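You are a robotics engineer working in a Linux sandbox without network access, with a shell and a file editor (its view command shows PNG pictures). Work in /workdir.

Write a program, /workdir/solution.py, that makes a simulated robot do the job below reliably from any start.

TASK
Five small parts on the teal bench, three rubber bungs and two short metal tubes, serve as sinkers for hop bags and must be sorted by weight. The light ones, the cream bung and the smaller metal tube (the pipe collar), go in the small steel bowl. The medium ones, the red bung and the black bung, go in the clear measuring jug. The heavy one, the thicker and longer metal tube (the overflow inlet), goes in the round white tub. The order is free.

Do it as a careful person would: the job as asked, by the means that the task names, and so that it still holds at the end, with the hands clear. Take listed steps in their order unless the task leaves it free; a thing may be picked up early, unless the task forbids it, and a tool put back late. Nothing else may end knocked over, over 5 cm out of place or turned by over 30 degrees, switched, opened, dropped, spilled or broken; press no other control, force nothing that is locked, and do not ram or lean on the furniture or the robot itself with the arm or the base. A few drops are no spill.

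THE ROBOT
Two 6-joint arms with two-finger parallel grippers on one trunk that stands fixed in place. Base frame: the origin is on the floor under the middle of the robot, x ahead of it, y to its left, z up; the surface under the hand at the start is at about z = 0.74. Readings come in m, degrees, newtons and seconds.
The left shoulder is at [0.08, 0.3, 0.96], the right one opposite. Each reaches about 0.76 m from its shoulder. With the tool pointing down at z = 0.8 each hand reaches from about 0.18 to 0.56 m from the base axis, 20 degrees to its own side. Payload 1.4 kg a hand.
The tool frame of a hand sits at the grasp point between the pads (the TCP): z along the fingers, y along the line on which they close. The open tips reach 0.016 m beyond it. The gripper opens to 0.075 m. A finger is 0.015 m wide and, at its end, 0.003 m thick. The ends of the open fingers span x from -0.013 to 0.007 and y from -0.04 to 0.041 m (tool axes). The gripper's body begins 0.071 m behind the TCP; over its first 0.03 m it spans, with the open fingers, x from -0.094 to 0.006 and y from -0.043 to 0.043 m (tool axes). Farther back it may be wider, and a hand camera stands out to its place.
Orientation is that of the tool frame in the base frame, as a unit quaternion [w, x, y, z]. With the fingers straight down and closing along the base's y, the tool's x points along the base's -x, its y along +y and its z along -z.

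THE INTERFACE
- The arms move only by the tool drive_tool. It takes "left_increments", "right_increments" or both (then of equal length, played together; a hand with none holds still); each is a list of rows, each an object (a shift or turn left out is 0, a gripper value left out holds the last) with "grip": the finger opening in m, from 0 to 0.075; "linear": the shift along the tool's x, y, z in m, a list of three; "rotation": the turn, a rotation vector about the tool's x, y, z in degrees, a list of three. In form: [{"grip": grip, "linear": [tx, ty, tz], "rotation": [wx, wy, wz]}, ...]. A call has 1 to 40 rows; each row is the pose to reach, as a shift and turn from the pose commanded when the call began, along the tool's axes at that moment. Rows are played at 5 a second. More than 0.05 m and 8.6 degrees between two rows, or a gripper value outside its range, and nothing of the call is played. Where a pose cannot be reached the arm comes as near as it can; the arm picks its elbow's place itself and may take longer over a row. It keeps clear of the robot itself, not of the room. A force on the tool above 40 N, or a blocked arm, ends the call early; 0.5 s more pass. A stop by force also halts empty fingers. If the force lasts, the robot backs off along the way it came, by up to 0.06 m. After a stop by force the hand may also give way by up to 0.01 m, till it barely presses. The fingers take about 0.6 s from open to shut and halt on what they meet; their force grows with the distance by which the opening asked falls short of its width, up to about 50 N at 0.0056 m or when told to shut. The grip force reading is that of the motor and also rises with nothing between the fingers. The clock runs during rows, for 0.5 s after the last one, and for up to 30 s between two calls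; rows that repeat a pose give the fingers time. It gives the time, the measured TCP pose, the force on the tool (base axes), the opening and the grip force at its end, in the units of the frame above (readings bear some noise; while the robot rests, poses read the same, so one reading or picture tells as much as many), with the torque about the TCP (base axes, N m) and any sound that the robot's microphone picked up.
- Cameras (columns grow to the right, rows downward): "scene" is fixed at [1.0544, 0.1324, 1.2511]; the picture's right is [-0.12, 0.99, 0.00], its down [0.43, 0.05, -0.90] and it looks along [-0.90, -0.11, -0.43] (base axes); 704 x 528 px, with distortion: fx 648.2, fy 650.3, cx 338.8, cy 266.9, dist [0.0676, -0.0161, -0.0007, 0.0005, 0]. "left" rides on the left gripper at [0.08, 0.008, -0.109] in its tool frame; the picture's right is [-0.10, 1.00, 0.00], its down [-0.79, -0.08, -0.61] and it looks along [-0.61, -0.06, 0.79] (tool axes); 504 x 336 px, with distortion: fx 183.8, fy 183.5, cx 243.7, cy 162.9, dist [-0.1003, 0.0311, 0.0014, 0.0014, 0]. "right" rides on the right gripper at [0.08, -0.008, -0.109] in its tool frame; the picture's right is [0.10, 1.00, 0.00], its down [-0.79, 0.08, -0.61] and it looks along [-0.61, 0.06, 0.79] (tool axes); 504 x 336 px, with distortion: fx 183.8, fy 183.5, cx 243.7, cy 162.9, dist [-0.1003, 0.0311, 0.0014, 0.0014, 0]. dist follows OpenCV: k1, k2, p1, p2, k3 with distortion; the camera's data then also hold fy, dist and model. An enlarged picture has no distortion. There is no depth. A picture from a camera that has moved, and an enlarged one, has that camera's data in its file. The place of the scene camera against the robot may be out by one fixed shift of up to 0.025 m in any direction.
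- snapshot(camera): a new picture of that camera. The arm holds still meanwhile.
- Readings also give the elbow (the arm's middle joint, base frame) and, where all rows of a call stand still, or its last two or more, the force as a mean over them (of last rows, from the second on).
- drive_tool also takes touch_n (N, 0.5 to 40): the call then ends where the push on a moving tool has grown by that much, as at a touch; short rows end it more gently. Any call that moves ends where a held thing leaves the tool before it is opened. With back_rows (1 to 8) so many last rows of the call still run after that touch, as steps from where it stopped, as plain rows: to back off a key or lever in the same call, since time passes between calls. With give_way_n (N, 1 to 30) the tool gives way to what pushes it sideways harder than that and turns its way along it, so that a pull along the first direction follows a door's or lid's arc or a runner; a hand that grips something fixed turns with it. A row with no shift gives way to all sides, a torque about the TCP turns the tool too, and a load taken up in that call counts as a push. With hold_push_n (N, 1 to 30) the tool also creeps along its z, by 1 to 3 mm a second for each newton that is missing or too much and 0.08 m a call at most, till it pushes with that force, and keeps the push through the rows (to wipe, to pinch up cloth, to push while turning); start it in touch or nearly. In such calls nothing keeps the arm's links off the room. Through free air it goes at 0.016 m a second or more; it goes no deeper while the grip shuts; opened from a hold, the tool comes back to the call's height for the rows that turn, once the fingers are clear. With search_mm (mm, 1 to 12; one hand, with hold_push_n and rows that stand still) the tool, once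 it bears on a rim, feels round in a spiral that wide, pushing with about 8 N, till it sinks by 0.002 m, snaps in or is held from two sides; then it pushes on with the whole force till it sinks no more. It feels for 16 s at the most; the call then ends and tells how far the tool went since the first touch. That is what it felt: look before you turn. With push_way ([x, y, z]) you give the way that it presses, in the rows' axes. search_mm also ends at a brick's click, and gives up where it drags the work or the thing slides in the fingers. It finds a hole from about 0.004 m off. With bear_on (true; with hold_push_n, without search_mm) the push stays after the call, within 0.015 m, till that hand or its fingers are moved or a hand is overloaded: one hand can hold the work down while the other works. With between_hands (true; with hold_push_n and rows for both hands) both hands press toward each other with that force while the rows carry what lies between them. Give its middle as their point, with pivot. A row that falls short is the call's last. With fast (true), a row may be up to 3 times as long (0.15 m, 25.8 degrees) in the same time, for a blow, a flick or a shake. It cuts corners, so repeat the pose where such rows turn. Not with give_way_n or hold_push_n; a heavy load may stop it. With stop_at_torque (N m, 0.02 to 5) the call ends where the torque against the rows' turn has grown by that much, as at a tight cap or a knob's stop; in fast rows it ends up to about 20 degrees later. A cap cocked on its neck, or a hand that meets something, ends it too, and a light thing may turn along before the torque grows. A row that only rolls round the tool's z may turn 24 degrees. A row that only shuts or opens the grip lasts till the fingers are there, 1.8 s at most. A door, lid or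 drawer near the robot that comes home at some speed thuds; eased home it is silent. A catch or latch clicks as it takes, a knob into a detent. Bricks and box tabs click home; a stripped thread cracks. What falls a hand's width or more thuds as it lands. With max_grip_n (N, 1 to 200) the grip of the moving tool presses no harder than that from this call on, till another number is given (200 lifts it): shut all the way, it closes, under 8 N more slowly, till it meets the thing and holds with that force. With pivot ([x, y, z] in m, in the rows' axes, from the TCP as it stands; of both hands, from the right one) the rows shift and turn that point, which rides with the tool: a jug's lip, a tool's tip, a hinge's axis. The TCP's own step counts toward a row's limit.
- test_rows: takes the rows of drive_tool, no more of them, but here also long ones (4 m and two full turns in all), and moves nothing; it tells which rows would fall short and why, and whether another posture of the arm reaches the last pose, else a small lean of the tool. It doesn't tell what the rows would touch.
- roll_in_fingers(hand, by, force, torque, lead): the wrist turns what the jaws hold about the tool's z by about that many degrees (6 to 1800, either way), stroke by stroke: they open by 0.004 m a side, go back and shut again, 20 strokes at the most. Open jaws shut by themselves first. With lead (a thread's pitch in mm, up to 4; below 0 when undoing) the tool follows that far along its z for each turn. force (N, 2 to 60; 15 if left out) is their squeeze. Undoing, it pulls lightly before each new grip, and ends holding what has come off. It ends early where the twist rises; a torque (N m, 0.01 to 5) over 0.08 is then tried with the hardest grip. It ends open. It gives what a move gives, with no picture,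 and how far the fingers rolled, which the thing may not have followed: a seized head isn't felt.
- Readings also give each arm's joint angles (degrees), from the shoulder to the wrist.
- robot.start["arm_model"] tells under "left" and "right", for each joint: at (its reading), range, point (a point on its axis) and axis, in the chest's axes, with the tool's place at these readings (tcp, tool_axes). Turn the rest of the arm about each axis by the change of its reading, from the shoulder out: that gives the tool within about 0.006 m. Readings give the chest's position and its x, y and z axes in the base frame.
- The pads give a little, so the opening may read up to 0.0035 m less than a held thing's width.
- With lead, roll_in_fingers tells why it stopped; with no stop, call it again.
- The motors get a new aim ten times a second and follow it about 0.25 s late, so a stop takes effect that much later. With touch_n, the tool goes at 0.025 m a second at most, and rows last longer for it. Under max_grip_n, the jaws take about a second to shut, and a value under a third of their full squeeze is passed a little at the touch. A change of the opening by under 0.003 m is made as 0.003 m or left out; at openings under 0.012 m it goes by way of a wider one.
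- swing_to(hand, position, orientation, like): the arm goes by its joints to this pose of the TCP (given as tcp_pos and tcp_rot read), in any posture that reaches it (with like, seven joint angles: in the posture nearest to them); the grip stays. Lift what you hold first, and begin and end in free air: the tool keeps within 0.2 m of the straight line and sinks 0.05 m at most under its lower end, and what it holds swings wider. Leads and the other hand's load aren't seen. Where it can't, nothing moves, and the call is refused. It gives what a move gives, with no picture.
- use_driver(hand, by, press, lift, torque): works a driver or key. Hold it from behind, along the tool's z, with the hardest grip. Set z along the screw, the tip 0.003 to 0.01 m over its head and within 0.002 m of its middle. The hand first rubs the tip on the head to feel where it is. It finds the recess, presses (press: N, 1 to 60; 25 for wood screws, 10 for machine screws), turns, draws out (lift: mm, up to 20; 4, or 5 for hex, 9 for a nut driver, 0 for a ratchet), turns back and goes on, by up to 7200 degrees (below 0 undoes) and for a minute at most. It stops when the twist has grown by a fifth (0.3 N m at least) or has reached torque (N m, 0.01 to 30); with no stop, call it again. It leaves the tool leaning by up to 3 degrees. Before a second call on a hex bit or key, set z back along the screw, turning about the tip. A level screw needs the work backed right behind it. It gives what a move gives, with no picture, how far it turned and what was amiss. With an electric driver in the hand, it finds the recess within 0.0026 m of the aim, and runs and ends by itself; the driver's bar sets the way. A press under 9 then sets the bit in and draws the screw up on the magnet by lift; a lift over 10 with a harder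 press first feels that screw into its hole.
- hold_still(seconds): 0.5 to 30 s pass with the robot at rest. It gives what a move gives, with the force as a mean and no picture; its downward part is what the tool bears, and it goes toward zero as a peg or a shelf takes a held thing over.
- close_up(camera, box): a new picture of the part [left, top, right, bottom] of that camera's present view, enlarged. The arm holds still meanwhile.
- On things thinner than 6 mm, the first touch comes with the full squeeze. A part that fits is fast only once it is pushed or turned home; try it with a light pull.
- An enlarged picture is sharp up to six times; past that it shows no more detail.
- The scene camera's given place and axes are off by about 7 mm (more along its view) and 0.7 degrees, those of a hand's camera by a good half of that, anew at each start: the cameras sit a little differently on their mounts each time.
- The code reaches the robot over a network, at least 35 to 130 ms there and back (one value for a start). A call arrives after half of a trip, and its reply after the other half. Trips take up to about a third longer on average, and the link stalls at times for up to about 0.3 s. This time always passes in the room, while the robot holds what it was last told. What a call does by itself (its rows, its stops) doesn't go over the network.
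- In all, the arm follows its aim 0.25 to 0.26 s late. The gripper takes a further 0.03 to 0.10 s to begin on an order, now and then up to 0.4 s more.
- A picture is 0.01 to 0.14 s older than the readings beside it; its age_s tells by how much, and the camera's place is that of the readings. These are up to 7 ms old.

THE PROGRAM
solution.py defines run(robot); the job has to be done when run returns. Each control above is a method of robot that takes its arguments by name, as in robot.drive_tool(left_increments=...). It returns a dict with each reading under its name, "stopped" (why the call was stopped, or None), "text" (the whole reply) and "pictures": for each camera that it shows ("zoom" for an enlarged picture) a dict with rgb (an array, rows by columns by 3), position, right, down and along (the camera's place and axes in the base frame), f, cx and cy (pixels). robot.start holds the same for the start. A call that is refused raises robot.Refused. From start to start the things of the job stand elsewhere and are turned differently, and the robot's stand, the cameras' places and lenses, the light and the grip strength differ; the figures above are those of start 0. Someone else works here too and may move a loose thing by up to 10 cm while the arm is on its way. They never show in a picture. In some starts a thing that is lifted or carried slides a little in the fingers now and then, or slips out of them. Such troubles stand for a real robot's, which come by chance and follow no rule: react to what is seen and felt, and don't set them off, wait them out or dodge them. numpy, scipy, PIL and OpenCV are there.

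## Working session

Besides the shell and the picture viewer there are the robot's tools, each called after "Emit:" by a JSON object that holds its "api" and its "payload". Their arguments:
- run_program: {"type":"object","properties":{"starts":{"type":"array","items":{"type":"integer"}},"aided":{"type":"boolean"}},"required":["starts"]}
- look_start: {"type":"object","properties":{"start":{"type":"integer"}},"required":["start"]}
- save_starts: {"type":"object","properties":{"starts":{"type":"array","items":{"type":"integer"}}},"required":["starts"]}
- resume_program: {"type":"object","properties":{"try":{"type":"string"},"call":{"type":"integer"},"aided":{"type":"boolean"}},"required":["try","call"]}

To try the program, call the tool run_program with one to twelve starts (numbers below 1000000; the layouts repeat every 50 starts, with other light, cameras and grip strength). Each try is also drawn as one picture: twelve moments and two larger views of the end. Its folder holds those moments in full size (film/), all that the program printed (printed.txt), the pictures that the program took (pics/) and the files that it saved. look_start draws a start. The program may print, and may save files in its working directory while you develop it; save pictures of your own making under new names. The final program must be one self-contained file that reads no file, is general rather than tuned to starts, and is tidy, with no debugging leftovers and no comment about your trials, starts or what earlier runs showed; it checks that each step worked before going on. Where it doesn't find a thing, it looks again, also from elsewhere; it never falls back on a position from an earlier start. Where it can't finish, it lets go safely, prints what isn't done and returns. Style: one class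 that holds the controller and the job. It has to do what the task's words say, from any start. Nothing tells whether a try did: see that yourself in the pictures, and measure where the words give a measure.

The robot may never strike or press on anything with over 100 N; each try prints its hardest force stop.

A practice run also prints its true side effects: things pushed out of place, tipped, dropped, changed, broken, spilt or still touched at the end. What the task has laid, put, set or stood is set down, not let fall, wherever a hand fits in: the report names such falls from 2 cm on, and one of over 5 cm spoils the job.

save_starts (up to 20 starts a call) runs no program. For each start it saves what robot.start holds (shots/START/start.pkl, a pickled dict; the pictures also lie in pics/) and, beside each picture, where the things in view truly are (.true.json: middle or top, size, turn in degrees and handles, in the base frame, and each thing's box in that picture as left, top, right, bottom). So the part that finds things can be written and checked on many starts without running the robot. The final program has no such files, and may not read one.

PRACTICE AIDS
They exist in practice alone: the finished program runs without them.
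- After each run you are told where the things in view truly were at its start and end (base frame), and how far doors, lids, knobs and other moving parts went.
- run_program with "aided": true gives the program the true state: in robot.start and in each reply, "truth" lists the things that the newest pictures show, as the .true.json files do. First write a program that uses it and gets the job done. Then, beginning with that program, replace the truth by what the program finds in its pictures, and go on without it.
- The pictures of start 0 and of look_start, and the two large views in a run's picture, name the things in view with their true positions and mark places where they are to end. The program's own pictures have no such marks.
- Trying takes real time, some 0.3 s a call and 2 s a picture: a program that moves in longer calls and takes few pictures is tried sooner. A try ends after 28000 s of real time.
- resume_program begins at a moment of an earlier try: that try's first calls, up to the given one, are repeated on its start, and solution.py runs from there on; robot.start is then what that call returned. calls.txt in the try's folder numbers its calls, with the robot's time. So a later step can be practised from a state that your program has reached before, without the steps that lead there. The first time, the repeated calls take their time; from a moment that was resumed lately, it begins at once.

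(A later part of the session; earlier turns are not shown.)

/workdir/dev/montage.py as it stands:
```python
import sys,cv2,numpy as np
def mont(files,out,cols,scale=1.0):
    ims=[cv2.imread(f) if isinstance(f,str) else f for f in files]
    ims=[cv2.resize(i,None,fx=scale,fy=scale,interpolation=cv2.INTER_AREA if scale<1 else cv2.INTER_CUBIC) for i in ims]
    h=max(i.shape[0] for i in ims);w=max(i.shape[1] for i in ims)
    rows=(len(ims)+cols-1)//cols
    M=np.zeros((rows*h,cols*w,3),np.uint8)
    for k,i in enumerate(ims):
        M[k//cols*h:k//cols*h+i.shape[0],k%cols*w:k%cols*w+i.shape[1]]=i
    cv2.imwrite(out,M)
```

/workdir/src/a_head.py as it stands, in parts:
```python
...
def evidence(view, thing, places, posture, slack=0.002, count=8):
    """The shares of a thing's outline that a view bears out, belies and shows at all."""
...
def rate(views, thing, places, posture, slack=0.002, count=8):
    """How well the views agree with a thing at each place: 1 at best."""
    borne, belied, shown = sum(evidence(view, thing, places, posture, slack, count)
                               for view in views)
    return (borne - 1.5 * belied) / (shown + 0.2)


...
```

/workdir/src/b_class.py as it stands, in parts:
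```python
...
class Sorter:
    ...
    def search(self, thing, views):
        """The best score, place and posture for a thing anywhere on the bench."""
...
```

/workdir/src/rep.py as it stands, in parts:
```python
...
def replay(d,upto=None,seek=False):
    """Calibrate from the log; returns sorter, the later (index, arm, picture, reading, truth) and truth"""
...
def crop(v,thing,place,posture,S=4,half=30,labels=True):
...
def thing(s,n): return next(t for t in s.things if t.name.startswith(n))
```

Emit:
{"api": "run_program", "payload": {"starts": [2,3,4,5,8,9], "aided": true}}

```text
start 2: the program ran to its end; ended at 39 s after 40 calls; force stops 0; side effects: none; picture: runs/009_start2/film.png
truly, at the start (base frame, m): pipe collar middle [0.31, 0.22, 0.749], turned -90.0 degrees; weighing bowl middle [0.441, 0.352, 0.763], turned 132.0 degrees; rubber bung middle [0.385, 0.095, 0.754], turned 164.0 degrees; rubber bung middle [0.395, -0.13, 0.754], turned -79.0 degrees; measuring jug middle [0.474, -0.013, 0.812], turned 179.0 degrees; rubber bung middle [0.295, -0.078, 0.754], turned 74.0 degrees; overflow inlet middle [0.3, -0.19, 0.753], turned -90.0 degrees; grist tub middle [0.447, -0.301, 0.783], turned -4.0 degrees; yeast glass middle [0.595, -0.36, 0.79], turned -90.0 degrees; lid middle [0.625, -0.16, 0.829], turned -83.0 degrees; teaspoon middle [0.47, -0.52, 0.747], turned -85.0 degrees; hop jar middle [0.625, -0.16, 0.786], turned -83.0 degrees; kitchen scale tare button middle [0.714, -0.175, 0.759], slid to -0.0 (shut 0.0, open 0.002); grain scoop middle [0.665, 0.08, 0.761], turned -87.0 degrees; grain bowl middle [0.779, 0.351, 0.79], turned -75.0 degrees; beer bottle middle [0.78, -0.43, 0.853], turned -67.0 degrees
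truly, at the end (base frame, m): pipe collar middle [0.31, 0.22, 0.749], turned -90.0 degrees; weighing bowl middle [0.441, 0.352, 0.763], turned 132.0 degrees; rubber bung middle [0.385, 0.095, 0.754], turned 164.0 degrees; rubber bung middle [0.395, -0.13, 0.754], turned -79.0 degrees; measuring jug middle [0.474, -0.013, 0.812], turned 179.0 degrees; rubber bung middle [0.295, -0.078, 0.754], turned 74.0 degrees; overflow inlet middle [0.3, -0.19, 0.753], turned -90.0 degrees; grist tub middle [0.447, -0.301, 0.783], turned -4.0 degrees; teaspoon middle [0.47, -0.52, 0.747], turned -85.0 degrees; yeast glass middle [0.595, -0.36, 0.79], turned -90.0 degrees; malt jar middle [0.55, -0.69, 0.801], turned -102.0 degrees; crown cap middle [0.64, -0.49, 0.743], turned -90.0 degrees
truly, parts that move: kitchen scale tare button slides from 0 (shut) to 2 (open) mm: -0 at the start, -0 to -0 on the way, -0 at the end
calls 41 clock 39.2 cpu 12

start 3: the program ran to its end; ended at 36 s after 40 calls; force stops 0; side effects: none; picture: runs/009_start3/film.png
truly, at the start (base frame, m): pipe collar middle [0.36, 0.27, 0.749], turned -90.0 degrees; weighing bowl middle [0.49, 0.269, 0.763], turned -66.0 degrees; rubber bung middle [0.257, 0.236, 0.754], turned 122.0 degrees; rubber bung middle [0.351, -0.011, 0.754], turned 69.0 degrees; measuring jug middle [0.573, 0.037, 0.812], turned 84.0 degrees; rubber bung middle [0.304, 0.088, 0.754], turned 32.0 degrees; overflow inlet middle [0.35, -0.14, 0.753], turned -90.0 degrees; grist tub middle [0.52, -0.15, 0.783], turned -90.0 degrees; left bench drawer middle [0.4, 0.26, 0.628], slid to 0.0 (shut 0.0, open 0.34); yeast glass middle [0.645, -0.31, 0.79], turned -90.0 degrees; teaspoon middle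 [0.52, -0.47, 0.747], turned -85.0 degrees; lid middle [0.675, -0.11, 0.829], turned -83.0 degrees; hop jar middle [0.675, -0.11, 0.786], turned -83.0 degrees; crown cap middle [0.69, -0.5, 0.743], turned -90.0 degrees; grain scoop middle [0.715, 0.13, 0.761], turned -87.0 degrees; lid middle [0.6, -0.64, 0.859], turned -102.0 degrees
truly, at the end (base frame, m): pipe collar middle [0.36, 0.27, 0.749], turned -90.0 degrees; weighing bowl middle [0.49, 0.269, 0.763], turned -66.0 degrees; rubber bung middle [0.257, 0.236, 0.754], turned 122.0 degrees; rubber bung middle [0.351, -0.011, 0.754], turned 69.0 degrees; measuring jug middle [0.573, 0.037, 0.812], turned 84.0 degrees; rubber bung middle [0.304, 0.088, 0.754], turned 32.0 degrees; overflow inlet middle [0.35, -0.14, 0.753], turned -90.0 degrees; grist tub middle [0.52, -0.15, 0.783], turned -90.0 degrees; teaspoon middle [0.52, -0.47, 0.747], turned -85.0 degrees; left bench drawer middle [0.4, 0.26, 0.628], slid to 0.0 (shut 0.0, open 0.34); middle bench drawer middle [0.4, -0.19, 0.628], slid to 0.0 (shut 0.0, open 0.34); malt jar middle [0.6, -0.64, 0.801], turned -102.0 degrees; yeast glass middle [0.645, -0.31, 0.79], turned -90.0 degrees
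truly, parts that move: left bench drawer slides from 0 (shut) to 340 (open) mm: 0 at the start, 0 to 0 on the way, 0 at the end; kitchen scale tare button slides from 0 (shut) to 2 (open) mm: -0 at the start, -0 to -0 on the way, -0 at the end; middle bench drawer slides from 0 (shut) to 340 (open) mm: 0 at the start, 0 to 0 on the way, 0 at the end
calls 41 clock 35.8 cpu 11

start 4: the program ran to its end; ended at 36 s after 40 calls; force stops 0; side effects: none; picture: runs/009_start4/film.png
truly, at the start (base frame, m): pipe collar middle [0.36, 0.22, 0.749], turned -90.0 degrees; weighing bowl middle [0.438, 0.339, 0.763], turned 39.0 degrees; rubber bung middle [0.429, 0.101, 0.754], turned 155.0 degrees; rubber bung middle [0.24, -0.131, 0.754], turned -109.0 degrees; measuring jug middle [0.565, 0.057, 0.812], turned -101.0 degrees; rubber bung middle [0.244, -0.001, 0.754], turned 13.0 degrees; overflow inlet middle [0.35, -0.19, 0.753], turned -90.0 degrees; grist tub middle [0.473, -0.309, 0.783], turned 93.0 degrees; yeast glass middle [0.645, -0.36, 0.79], turned -90.0 degrees; teaspoon middle [0.52, -0.52, 0.747], turned -85.0 degrees; lid middle [0.675, -0.16, 0.829], turned -83.0 degrees; hop jar middle [0.675, -0.16, 0.786], turned -83.0 degrees; grain scoop middle [0.715, 0.08, 0.761], turned -87.0 degrees; kitchen scale tare button middle [0.764, -0.175, 0.759], slid to -0.0 (shut 0.0, open 0.002); lid middle [0.6, -0.69, 0.859], turned -102.0 degrees; grain bowl middle [0.829, 0.351, 0.79], turned -75.0 degrees
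truly, at the end (base frame, m): pipe collar middle [0.36, 0.22, 0.749], turned -90.0 degrees; weighing bowl middle [0.438, 0.339, 0.763], turned 39.0 degrees; rubber bung middle [0.429, 0.101, 0.754], turned 155.0 degrees; rubber bung middle [0.24, -0.131, 0.754], turned -109.0 degrees; measuring jug middle [0.565, 0.057, 0.812], turned -101.0 degrees; rubber bung middle [0.244, -0.001, 0.754], turned 13.0 degrees; overflow inlet middle [0.35, -0.19, 0.753], turned -90.0 degrees; grist tub middle [0.473, -0.309, 0.783], turned 93.0 degrees; teaspoon middle [0.52, -0.52, 0.747], turned -85.0 degrees; yeast glass middle [0.645, -0.36, 0.79], turned -90.0 degrees; lid middle [0.6, -0.69, 0.859], turned -102.0 degrees
truly, parts that move: kitchen scale tare button slides from 0 (shut) to 2 (open) mm: -0 at the start, -0 to -0 on the way, -0 at the end
calls 41 clock 35.9 cpu 17

start 5: the program ran to its end; ended at 36 s after 40 calls; force stops 0; side effects: none; picture: runs/009_start5/film.png
truly, at the start (base frame, m): pipe collar middle [0.41, 0.17, 0.749], turned -90.0 degrees; weighing bowl middle [0.587, 0.228, 0.763], turned 162.0 degrees; rubber bung middle [0.409, 0.043, 0.754], turned 159.0 degrees; rubber bung middle [0.318, -0.156, 0.754], turned 177.0 degrees; measuring jug middle [0.583, -0.077, 0.812], turned 8.0 degrees; rubber bung middle [0.434, -0.122, 0.754], turned 48.0 degrees; overflow inlet middle [0.4, -0.24, 0.753], turned -90.0 degrees; grist tub middle [0.546, -0.284, 0.783], turned 104.0 degrees; yeast glass middle [0.695, -0.41, 0.79], turned -90.0 degrees; lid middle [0.725, -0.21, 0.829], turned -83.0 degrees; hop jar middle [0.725, -0.21, 0.786], turned -83.0 degrees; teaspoon middle [0.57, -0.57, 0.747], turned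 -85.0 degrees; crown cap middle [0.74, -0.54, 0.743], turned -90.0 degrees; kitchen scale tare button middle [0.814, -0.225, 0.759], slid to -0.0 (shut 0.0, open 0.002)
truly, at the end (base frame, m): pipe collar middle [0.41, 0.17, 0.749], turned -90.0 degrees; weighing bowl middle [0.587, 0.228, 0.763], turned 162.0 degrees; rubber bung middle [0.409, 0.043, 0.754], turned 159.0 degrees; rubber bung middle [0.318, -0.156, 0.754], turned 177.0 degrees; measuring jug middle [0.583, -0.077, 0.812], turned 8.0 degrees; rubber bung middle [0.434, -0.122, 0.754], turned 48.0 degrees; overflow inlet middle [0.4, -0.24, 0.753], turned -90.0 degrees; grist tub middle [0.546, -0.284, 0.783], turned 104.0 degrees; middle bench drawer middle [0.45, -0.29, 0.628], slid to 0.0 (shut 0.0, open 0.34); teaspoon middle [0.57, -0.57, 0.747], turned -85.0 degrees
truly, parts that move: kitchen scale tare button slides from 0 (shut) to 2 (open) mm: -0 at the start, -0 to -0 on the way, -0 at the end; middle bench drawer slides from 0 (shut) to 340 (open) mm: 0 at the start, 0 to 0 on the way, 0 at the end; left bench drawer slides from 0 (shut) to 340 (open) mm: 0 at the start, 0 to 0 on the way, 0 at the end
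calls 41 clock 36.1 cpu 12

start 8: the program ran to its end; ended at 37 s after 40 calls; force stops 0; side effects: none; picture: runs/009_start8/film.png
truly, at the start (base frame, m): pipe collar middle [0.36, 0.27, 0.749], turned -90.0 degrees; weighing bowl middle [0.486, 0.377, 0.763], turned -109.0 degrees; rubber bung middle [0.427, 0.132, 0.754], turned 144.0 degrees; rubber bung middle [0.348, 0.012, 0.754], turned 3.0 degrees; measuring jug middle [0.575, 0.06, 0.812], turned 0.0 degrees; rubber bung middle [0.233, 0.1, 0.754], turned 93.0 degrees; overflow inlet middle [0.35, -0.14, 0.753], turned -90.0 degrees; grist tub middle [0.504, -0.142, 0.783], turned -116.0 degrees; teaspoon middle [0.52, -0.47, 0.747], turned -85.0 degrees; yeast glass middle [0.645, -0.31, 0.79], turned -90.0 degrees; lid middle [0.675, -0.11, 0.829], turned -83.0 degrees; hop jar middle [0.675, -0.11, 0.786], turned -83.0 degrees; crown cap middle [0.69, -0.5, 0.743], turned -90.0 degrees; grain scoop middle [0.715, 0.13, 0.761], turned -87.0 degrees; lid middle [0.6, -0.64, 0.859], turned -102.0 degrees; malt jar middle [0.6, -0.64, 0.801], turned -102.0 degrees
truly, at the end (base frame, m): pipe collar middle [0.36, 0.27, 0.749], turned -90.0 degrees; weighing bowl middle [0.486, 0.377, 0.763], turned -109.0 degrees; rubber bung middle [0.427, 0.132, 0.754], turned 144.0 degrees; rubber bung middle [0.348, 0.012, 0.754], turned 3.0 degrees; measuring jug middle [0.575, 0.06, 0.812], turned 0.0 degrees; rubber bung middle [0.233, 0.1, 0.754], turned 93.0 degrees; overflow inlet middle [0.35, -0.14, 0.753], turned -90.0 degrees; grist tub middle [0.504, -0.142, 0.783], turned -116.0 degrees; teaspoon middle [0.52, -0.47, 0.747], turned -85.0 degrees; right bench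 drawer middle [0.4, -0.64, 0.628], slid to 0.0 (shut 0.0, open 0.34); middle bench drawer middle [0.4, -0.19, 0.628], slid to 0.0 (shut 0.0, open 0.34); malt jar middle [0.6, -0.64, 0.801], turned -102.0 degrees; yeast glass middle [0.645, -0.31, 0.79], turned -90.0 degrees
truly, parts that move: kitchen scale tare button slides from 0 (shut) to 2 (open) mm: -0 at the start, -0 to -0 on the way, -0 at the end; right bench drawer slides from 0 (shut) to 340 (open) mm: 0 at the start, 0 to 0 on the way, 0 at the end; middle bench drawer slides from 0 (shut) to 340 (open) mm: 0 at the start, 0 to 0 on the way, 0 at the end
calls 41 clock 37.1 cpu 15

start 9: the program ran to its end; ended at 36 s after 40 calls; force stops 0; side effects: none; picture: runs/009_start9/film.png
truly, at the start (base frame, m): pipe collar middle [0.36, 0.27, 0.749], turned -90.0 degrees; weighing bowl middle [0.568, 0.324, 0.763], turned 109.0 degrees; rubber bung middle [0.337, 0.142, 0.754], turned -136.0 degrees; rubber bung middle [0.315, -0.079, 0.754], turned 147.0 degrees; measuring jug middle [0.514, 0.097, 0.812], turned 60.0 degrees; rubber bung middle [0.249, 0.02, 0.754], turned 159.0 degrees; overflow inlet middle [0.35, -0.14, 0.753], turned -90.0 degrees; grist tub middle [0.531, -0.122, 0.783], turned 98.0 degrees; teaspoon middle [0.52, -0.47, 0.747], turned -85.0 degrees; left bench drawer middle [0.4, 0.26, 0.628], slid to 0.0 (shut 0.0, open 0.34); yeast glass middle [0.645, -0.31, 0.79], turned -90.0 degrees; middle bench drawer middle [0.4, -0.19, 0.628], slid to 0.0 (shut 0.0, open 0.34); lid middle [0.675, -0.11, 0.829], turned -83.0 degrees; crown cap middle [0.69, -0.5, 0.743], turned -90.0 degrees; grain scoop middle [0.715, 0.13, 0.761], turned -87.0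 degrees; lid middle [0.6, -0.64, 0.859], turned -102.0 degrees
truly, at the end (base frame, m): pipe collar middle [0.36, 0.27, 0.749], turned -90.0 degrees; weighing bowl middle [0.568, 0.324, 0.763], turned 109.0 degrees; rubber bung middle [0.337, 0.142, 0.754], turned -136.0 degrees; rubber bung middle [0.315, -0.079, 0.754], turned 147.0 degrees; measuring jug middle [0.514, 0.097, 0.812], turned 60.0 degrees; rubber bung middle [0.249, 0.02, 0.754], turned 159.0 degrees; overflow inlet middle [0.35, -0.14, 0.753], turned -90.0 degrees; grist tub middle [0.531, -0.122, 0.783], turned 98.0 degrees; teaspoon middle [0.52, -0.47, 0.747], turned -85.0 degrees; left bench drawer middle [0.4, 0.26, 0.628], slid to 0.0 (shut 0.0, open 0.34); lid middle [0.6, -0.64, 0.859], turned -102.0 degrees; middle bench drawer middle [0.4, -0.19, 0.628], slid to 0.0 (shut 0.0, open 0.34); right bench drawer middle [0.4, -0.64, 0.628], slid to 0.0 (shut 0.0, open 0.34); yeast glass middle [0.645, -0.31, 0.79], turned -90.0 degrees; malt jar middle [0.6, -0.64, 0.801], turned -102.0 degrees
truly, parts that move: left bench drawer slides from 0 (shut) to 340 (open) mm: 0 at the start, 0 to 0 on the way, 0 at the end; middle bench drawer slides from 0 (shut) to 340 (open) mm: 0 at the start, 0 to 0 on the way, 0 at the end; kitchen scale tare button slides from 0 (shut) to 2 (open) mm: -0 at the start, -0 to -0 on the way, -0 at the end; right bench drawer slides from 0 (shut) to 340 (open) mm: 0 at the start, 0 to 0 on the way, 0 at the end
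calls 41 clock 35.6 cpu 11
```

```bash
cd /workdir/src; export OMP_NUM_THREADS=1 OPENBLAS_NUM_THREADS=1; cat > ev.py <<'EOF'
from rep import *
for d in sys.argv[1:]:
    s,later,T=replay(d,seek=True)
    F=[t for t in s.things if t.state=='found']
    z=lambda p:p[0]+1j*p[1]
    a=np.array([z(t.place) for t in F]);b=np.array([z(T[t.name]) for t in F]);w=np.array([t is not s.jug for t in F])
    k=np.polyfit(b[w],a[w],1);res=(a-np.polyval(k,b))*1000
    print(d,'scale %.4f yaw %.2f shift'%(abs(k[0]),np.degrees(np.angle(k[0]))),np.round((a-b)[w].mean()*1000,1),'lost',[t.name for t in s.things if t.state!='found'],
      'handle',T['measuring jug'][3],(np.flatnonzero(s.jug.handle==0)*5+180)%360-180,'tips',[len(a.tips) for a in s.arms])
    o=[]
    for t,r in zip(F,res):
        E=np.array([sol.evidence(v,t,t.place[None],t.posture)[:,0] for v in s.views]);sc=sol.rate(s.views,t,t.place[None],t.posture)[0]
        ghost=NS(**vars(t));f=s.search(ghost,s.views)
        f1=max(s.search(ghost,[v])[0] for v in s.views[2::2])
        o.append(f'{t.name[:5]}:{abs(r):.1f}mm {sc:.2f}/{f[0]:.2f}/{f1:.2f} b{E[:,1].max():.2f}'+('' if t.posture==t.postures[0] else t.posture))
    print('   ',' | '.join(o),flush=True)
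EOF
(python ev.py 008_start0 008_start1 009_start2 009_start3 > /tmp/e1 &  python ev.py 009_start4 009_start5 009_start8 009_start9 > /tmp/e2; wait); cat /tmp/e1 /tmp/e2
```

```text
008_start0 scale 1.0081 yaw 0.21 shift (0.1-1.4j) lost [] handle 100.0 [100] tips [2, 2]
    white:0.5mm 0.70/-0.05/0.40 b0.00 | steel:0.7mm 0.96/0.08/0.54 b0.00 | measu:2.1mm 0.66/-0.03/0.24 b0.00 | black:0.1mm 0.94/0.39/0.63 b0.00 | red b:0.4mm 0.66/0.37/0.62 b0.00 | cream:0.2mm 0.97/0.40/0.48 b0.00 | overf:0.6mm 0.91/0.49/0.66 b0.04 | pipe :0.7mm 0.93/0.74/0.73 b0.00
008_start1 scale 1.0047 yaw -0.10 shift (-0.3-1.3j) lost [] handle 67.0 [60 65 70] tips [2, 2]
    white:0.5mm 0.70/0.22/0.36 b0.00 | steel:0.5mm 0.97/-0.08/0.47 b0.00 | measu:2.6mm 0.77/0.20/0.18 b0.00 | black:0.3mm 0.97/0.33/0.61 b0.00 | red b:0.3mm 0.97/0.34/0.82 b0.00 | cream:0.8mm 0.95/0.31/0.46 b0.00 | overf:0.0mm 0.94/0.16/0.66 b0.03 | pipe :0.0mm 0.96/0.71/0.75 b0.00
009_start2 scale 1.0062 yaw -0.09 shift (0.3-0.7j) lost [] handle 179.0 [ 175 -180] tips [1, 2]
    white:0.8mm 0.76/-0.10/0.33 b0.00 | steel:0.7mm 0.96/-0.18/0.62 b0.00 | measu:3.2mm 0.73/-0.07/0.24 b0.00 | black:0.4mm 0.96/0.40/0.45 b0.00 | red b:0.5mm 0.91/0.22/0.59 b0.00 | cream:0.5mm 0.94/0.39/0.57 b0.00 | overf:0.5mm 0.92/0.56/0.67 b0.03 | pipe :0.5mm 0.96/0.74/0.76 b0.02
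009_start3 scale 1.0102 yaw -0.24 shift (0.9+0.3j) lost [] handle 84.0 [10 15 20 25 75 80 85] tips [2, 2]
    white:1.0mm 0.72/0.11/0.37 b0.00 | steel:0.7mm 0.94/-0.02/0.43 b0.00 | measu:3.4mm 0.67/0.32/0.21 b0.00 | black:0.7mm 0.96/0.25/0.40 b0.00 | red b:0.6mm 0.98/0.29/0.83 b0.00 | cream:0.9mm 0.89/0.26/0.45 b0.00 | overf:1.0mm 0.95/0.43/0.63 b0.02 | pipe :0.2mm 0.96/0.76/0.75 b0.01
009_start4 scale 1.0063 yaw 0.37 shift (0.3-1.2j) lost [] handle -101.0 [   0    5   10   15   25   30   35   40 -105 -100] tips [2, 2]
    white:0.8mm 0.79/0.09/0.24 b0.00 | steel:0.7mm 0.93/0.09/0.42 b0.00 | measu:2.4mm 0.68/0.03/0.21 b0.00 | black:1.0mm 0.62/0.23/0.49 b0.00 | red b:0.4mm 0.79/0.25/0.36 b0.00 | cream:0.7mm 0.98/0.25/0.42 b0.00 | overf:0.9mm 0.94/0.58/0.73 b0.02 | pipe :0.4mm 0.96/0.72/0.76 b0.02
009_start5 scale 1.0050 yaw 0.03 shift (-0.4-0.9j) lost [] handle 8.0 [ 0  5 10 15] tips [2, 2]
    white:1.6mm 0.64/0.26/0.40 b0.00 | steel:1.0mm 0.96/-0.15/0.47 b0.00 | measu:1.5mm 0.74/0.06/0.49 b0.00 | black:0.5mm 0.95/0.23/0.38 b0.00 | red b:0.5mm 0.97/0.30/0.72 b0.00 | cream:0.6mm 0.98/0.27/0.46 b0.00 | overf:0.6mm 0.95/0.43/0.61 b0.02 | pipe :0.2mm 0.96/0.83/0.73 b0.00
009_start8 scale 1.0041 yaw -0.01 shift (1-1j) lost [] handle 0.0 [  0   5  10  20 -10  -5] tips [2, 2]
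    white:1.1mm 0.75/0.13/0.22 b0.00 | steel:0.5mm 0.96/0.00/0.43 b0.00 | measu:2.9mm 0.68/0.30/0.17 b0.00 | black:0.8mm 0.56/0.30/0.67 b0.00 | red b:0.3mm 0.98/0.31/0.83 b0.00 | cream:0.5mm 0.97/0.22/0.42 b0.00 | overf:1.4mm 0.93/0.39/0.66 b0.03 | pipe :0.6mm 0.96/0.80/0.70 b0.01
009_start9 scale 1.0034 yaw 0.09 shift (0.7-0.8j) lost [] handle 60.0 [60 65 70] tips [2, 2]
    white:1.8mm 0.68/0.09/0.35 b0.00 | steel:1.4mm 0.78/0.10/0.64 b0.00 | measu:2.8mm 0.73/0.09/0.20 b0.00 | black:0.5mm 0.80/0.33/0.36 b0.00 | red b:0.1mm 0.97/0.25/0.66 b0.00 | cream:0.3mm 0.97/0.30/0.43 b0.00 | overf:1.0mm 0.94/0.44/0.75 b0.03 | pipe :0.6mm 0.97/0.76/0.69 b0.00
```

```bash
cd /workdir/src; export OMP_NUM_THREADS=1 OPENBLAS_NUM_THREADS=1; python - <<'EOF'
from rep import *
ims=[]
for d in ('009_start8','009_start4'):
    s,later,T=replay(d,seek=True)
    t=thing(s,'black');r=[crop(v,t,t.place,'upright') for v in s.views];r=[x[0] for x in r if x[1][2]>0.2][:5];ims+=r+[r[0]*0]*(5-len(r))
    for n in ('red','pipe','black'):
        t=thing(s,n);g=NS(**vars(t));f,v=max(((s.search(g,[v]),v) for v in s.views[2::2]),key=lambda x:x[0][0]);print(n,f,t.place);ims.append(crop(v,t,f[1],f[2])[0])
mont(ims,'/workdir/dev/m0.png',8)
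EOF
```

```text
red (np.float64(0.8333333333333334), array([0.349, 0.009, 0.   ]), 'upright') [0.349 0.011 0.   ]
pipe (np.float64(0.6981895957166603), array([  0.515,  -0.455, 101.349]), 'lying') [ 0.361  0.27  -0.456]
black (np.float64(0.6730385959831781), array([0.544, 0.434, 0.   ]), 'upright') [0.234 0.098 0.   ]
red (np.float64(0.36352029115359447), array([ 0.206, -0.425,  0.   ]), 'upright') [ 0.24  -0.134  0.   ]
pipe (np.float64(0.7575557571752104), array([ 0.604, -0.009,  9.325]), 'lying') [0.358 0.22  0.246]
black (np.float64(0.49227383179015555), array([ 0.656, -0.354,  0.   ]), 'upright') [ 0.244 -0.002  0.   ]
```

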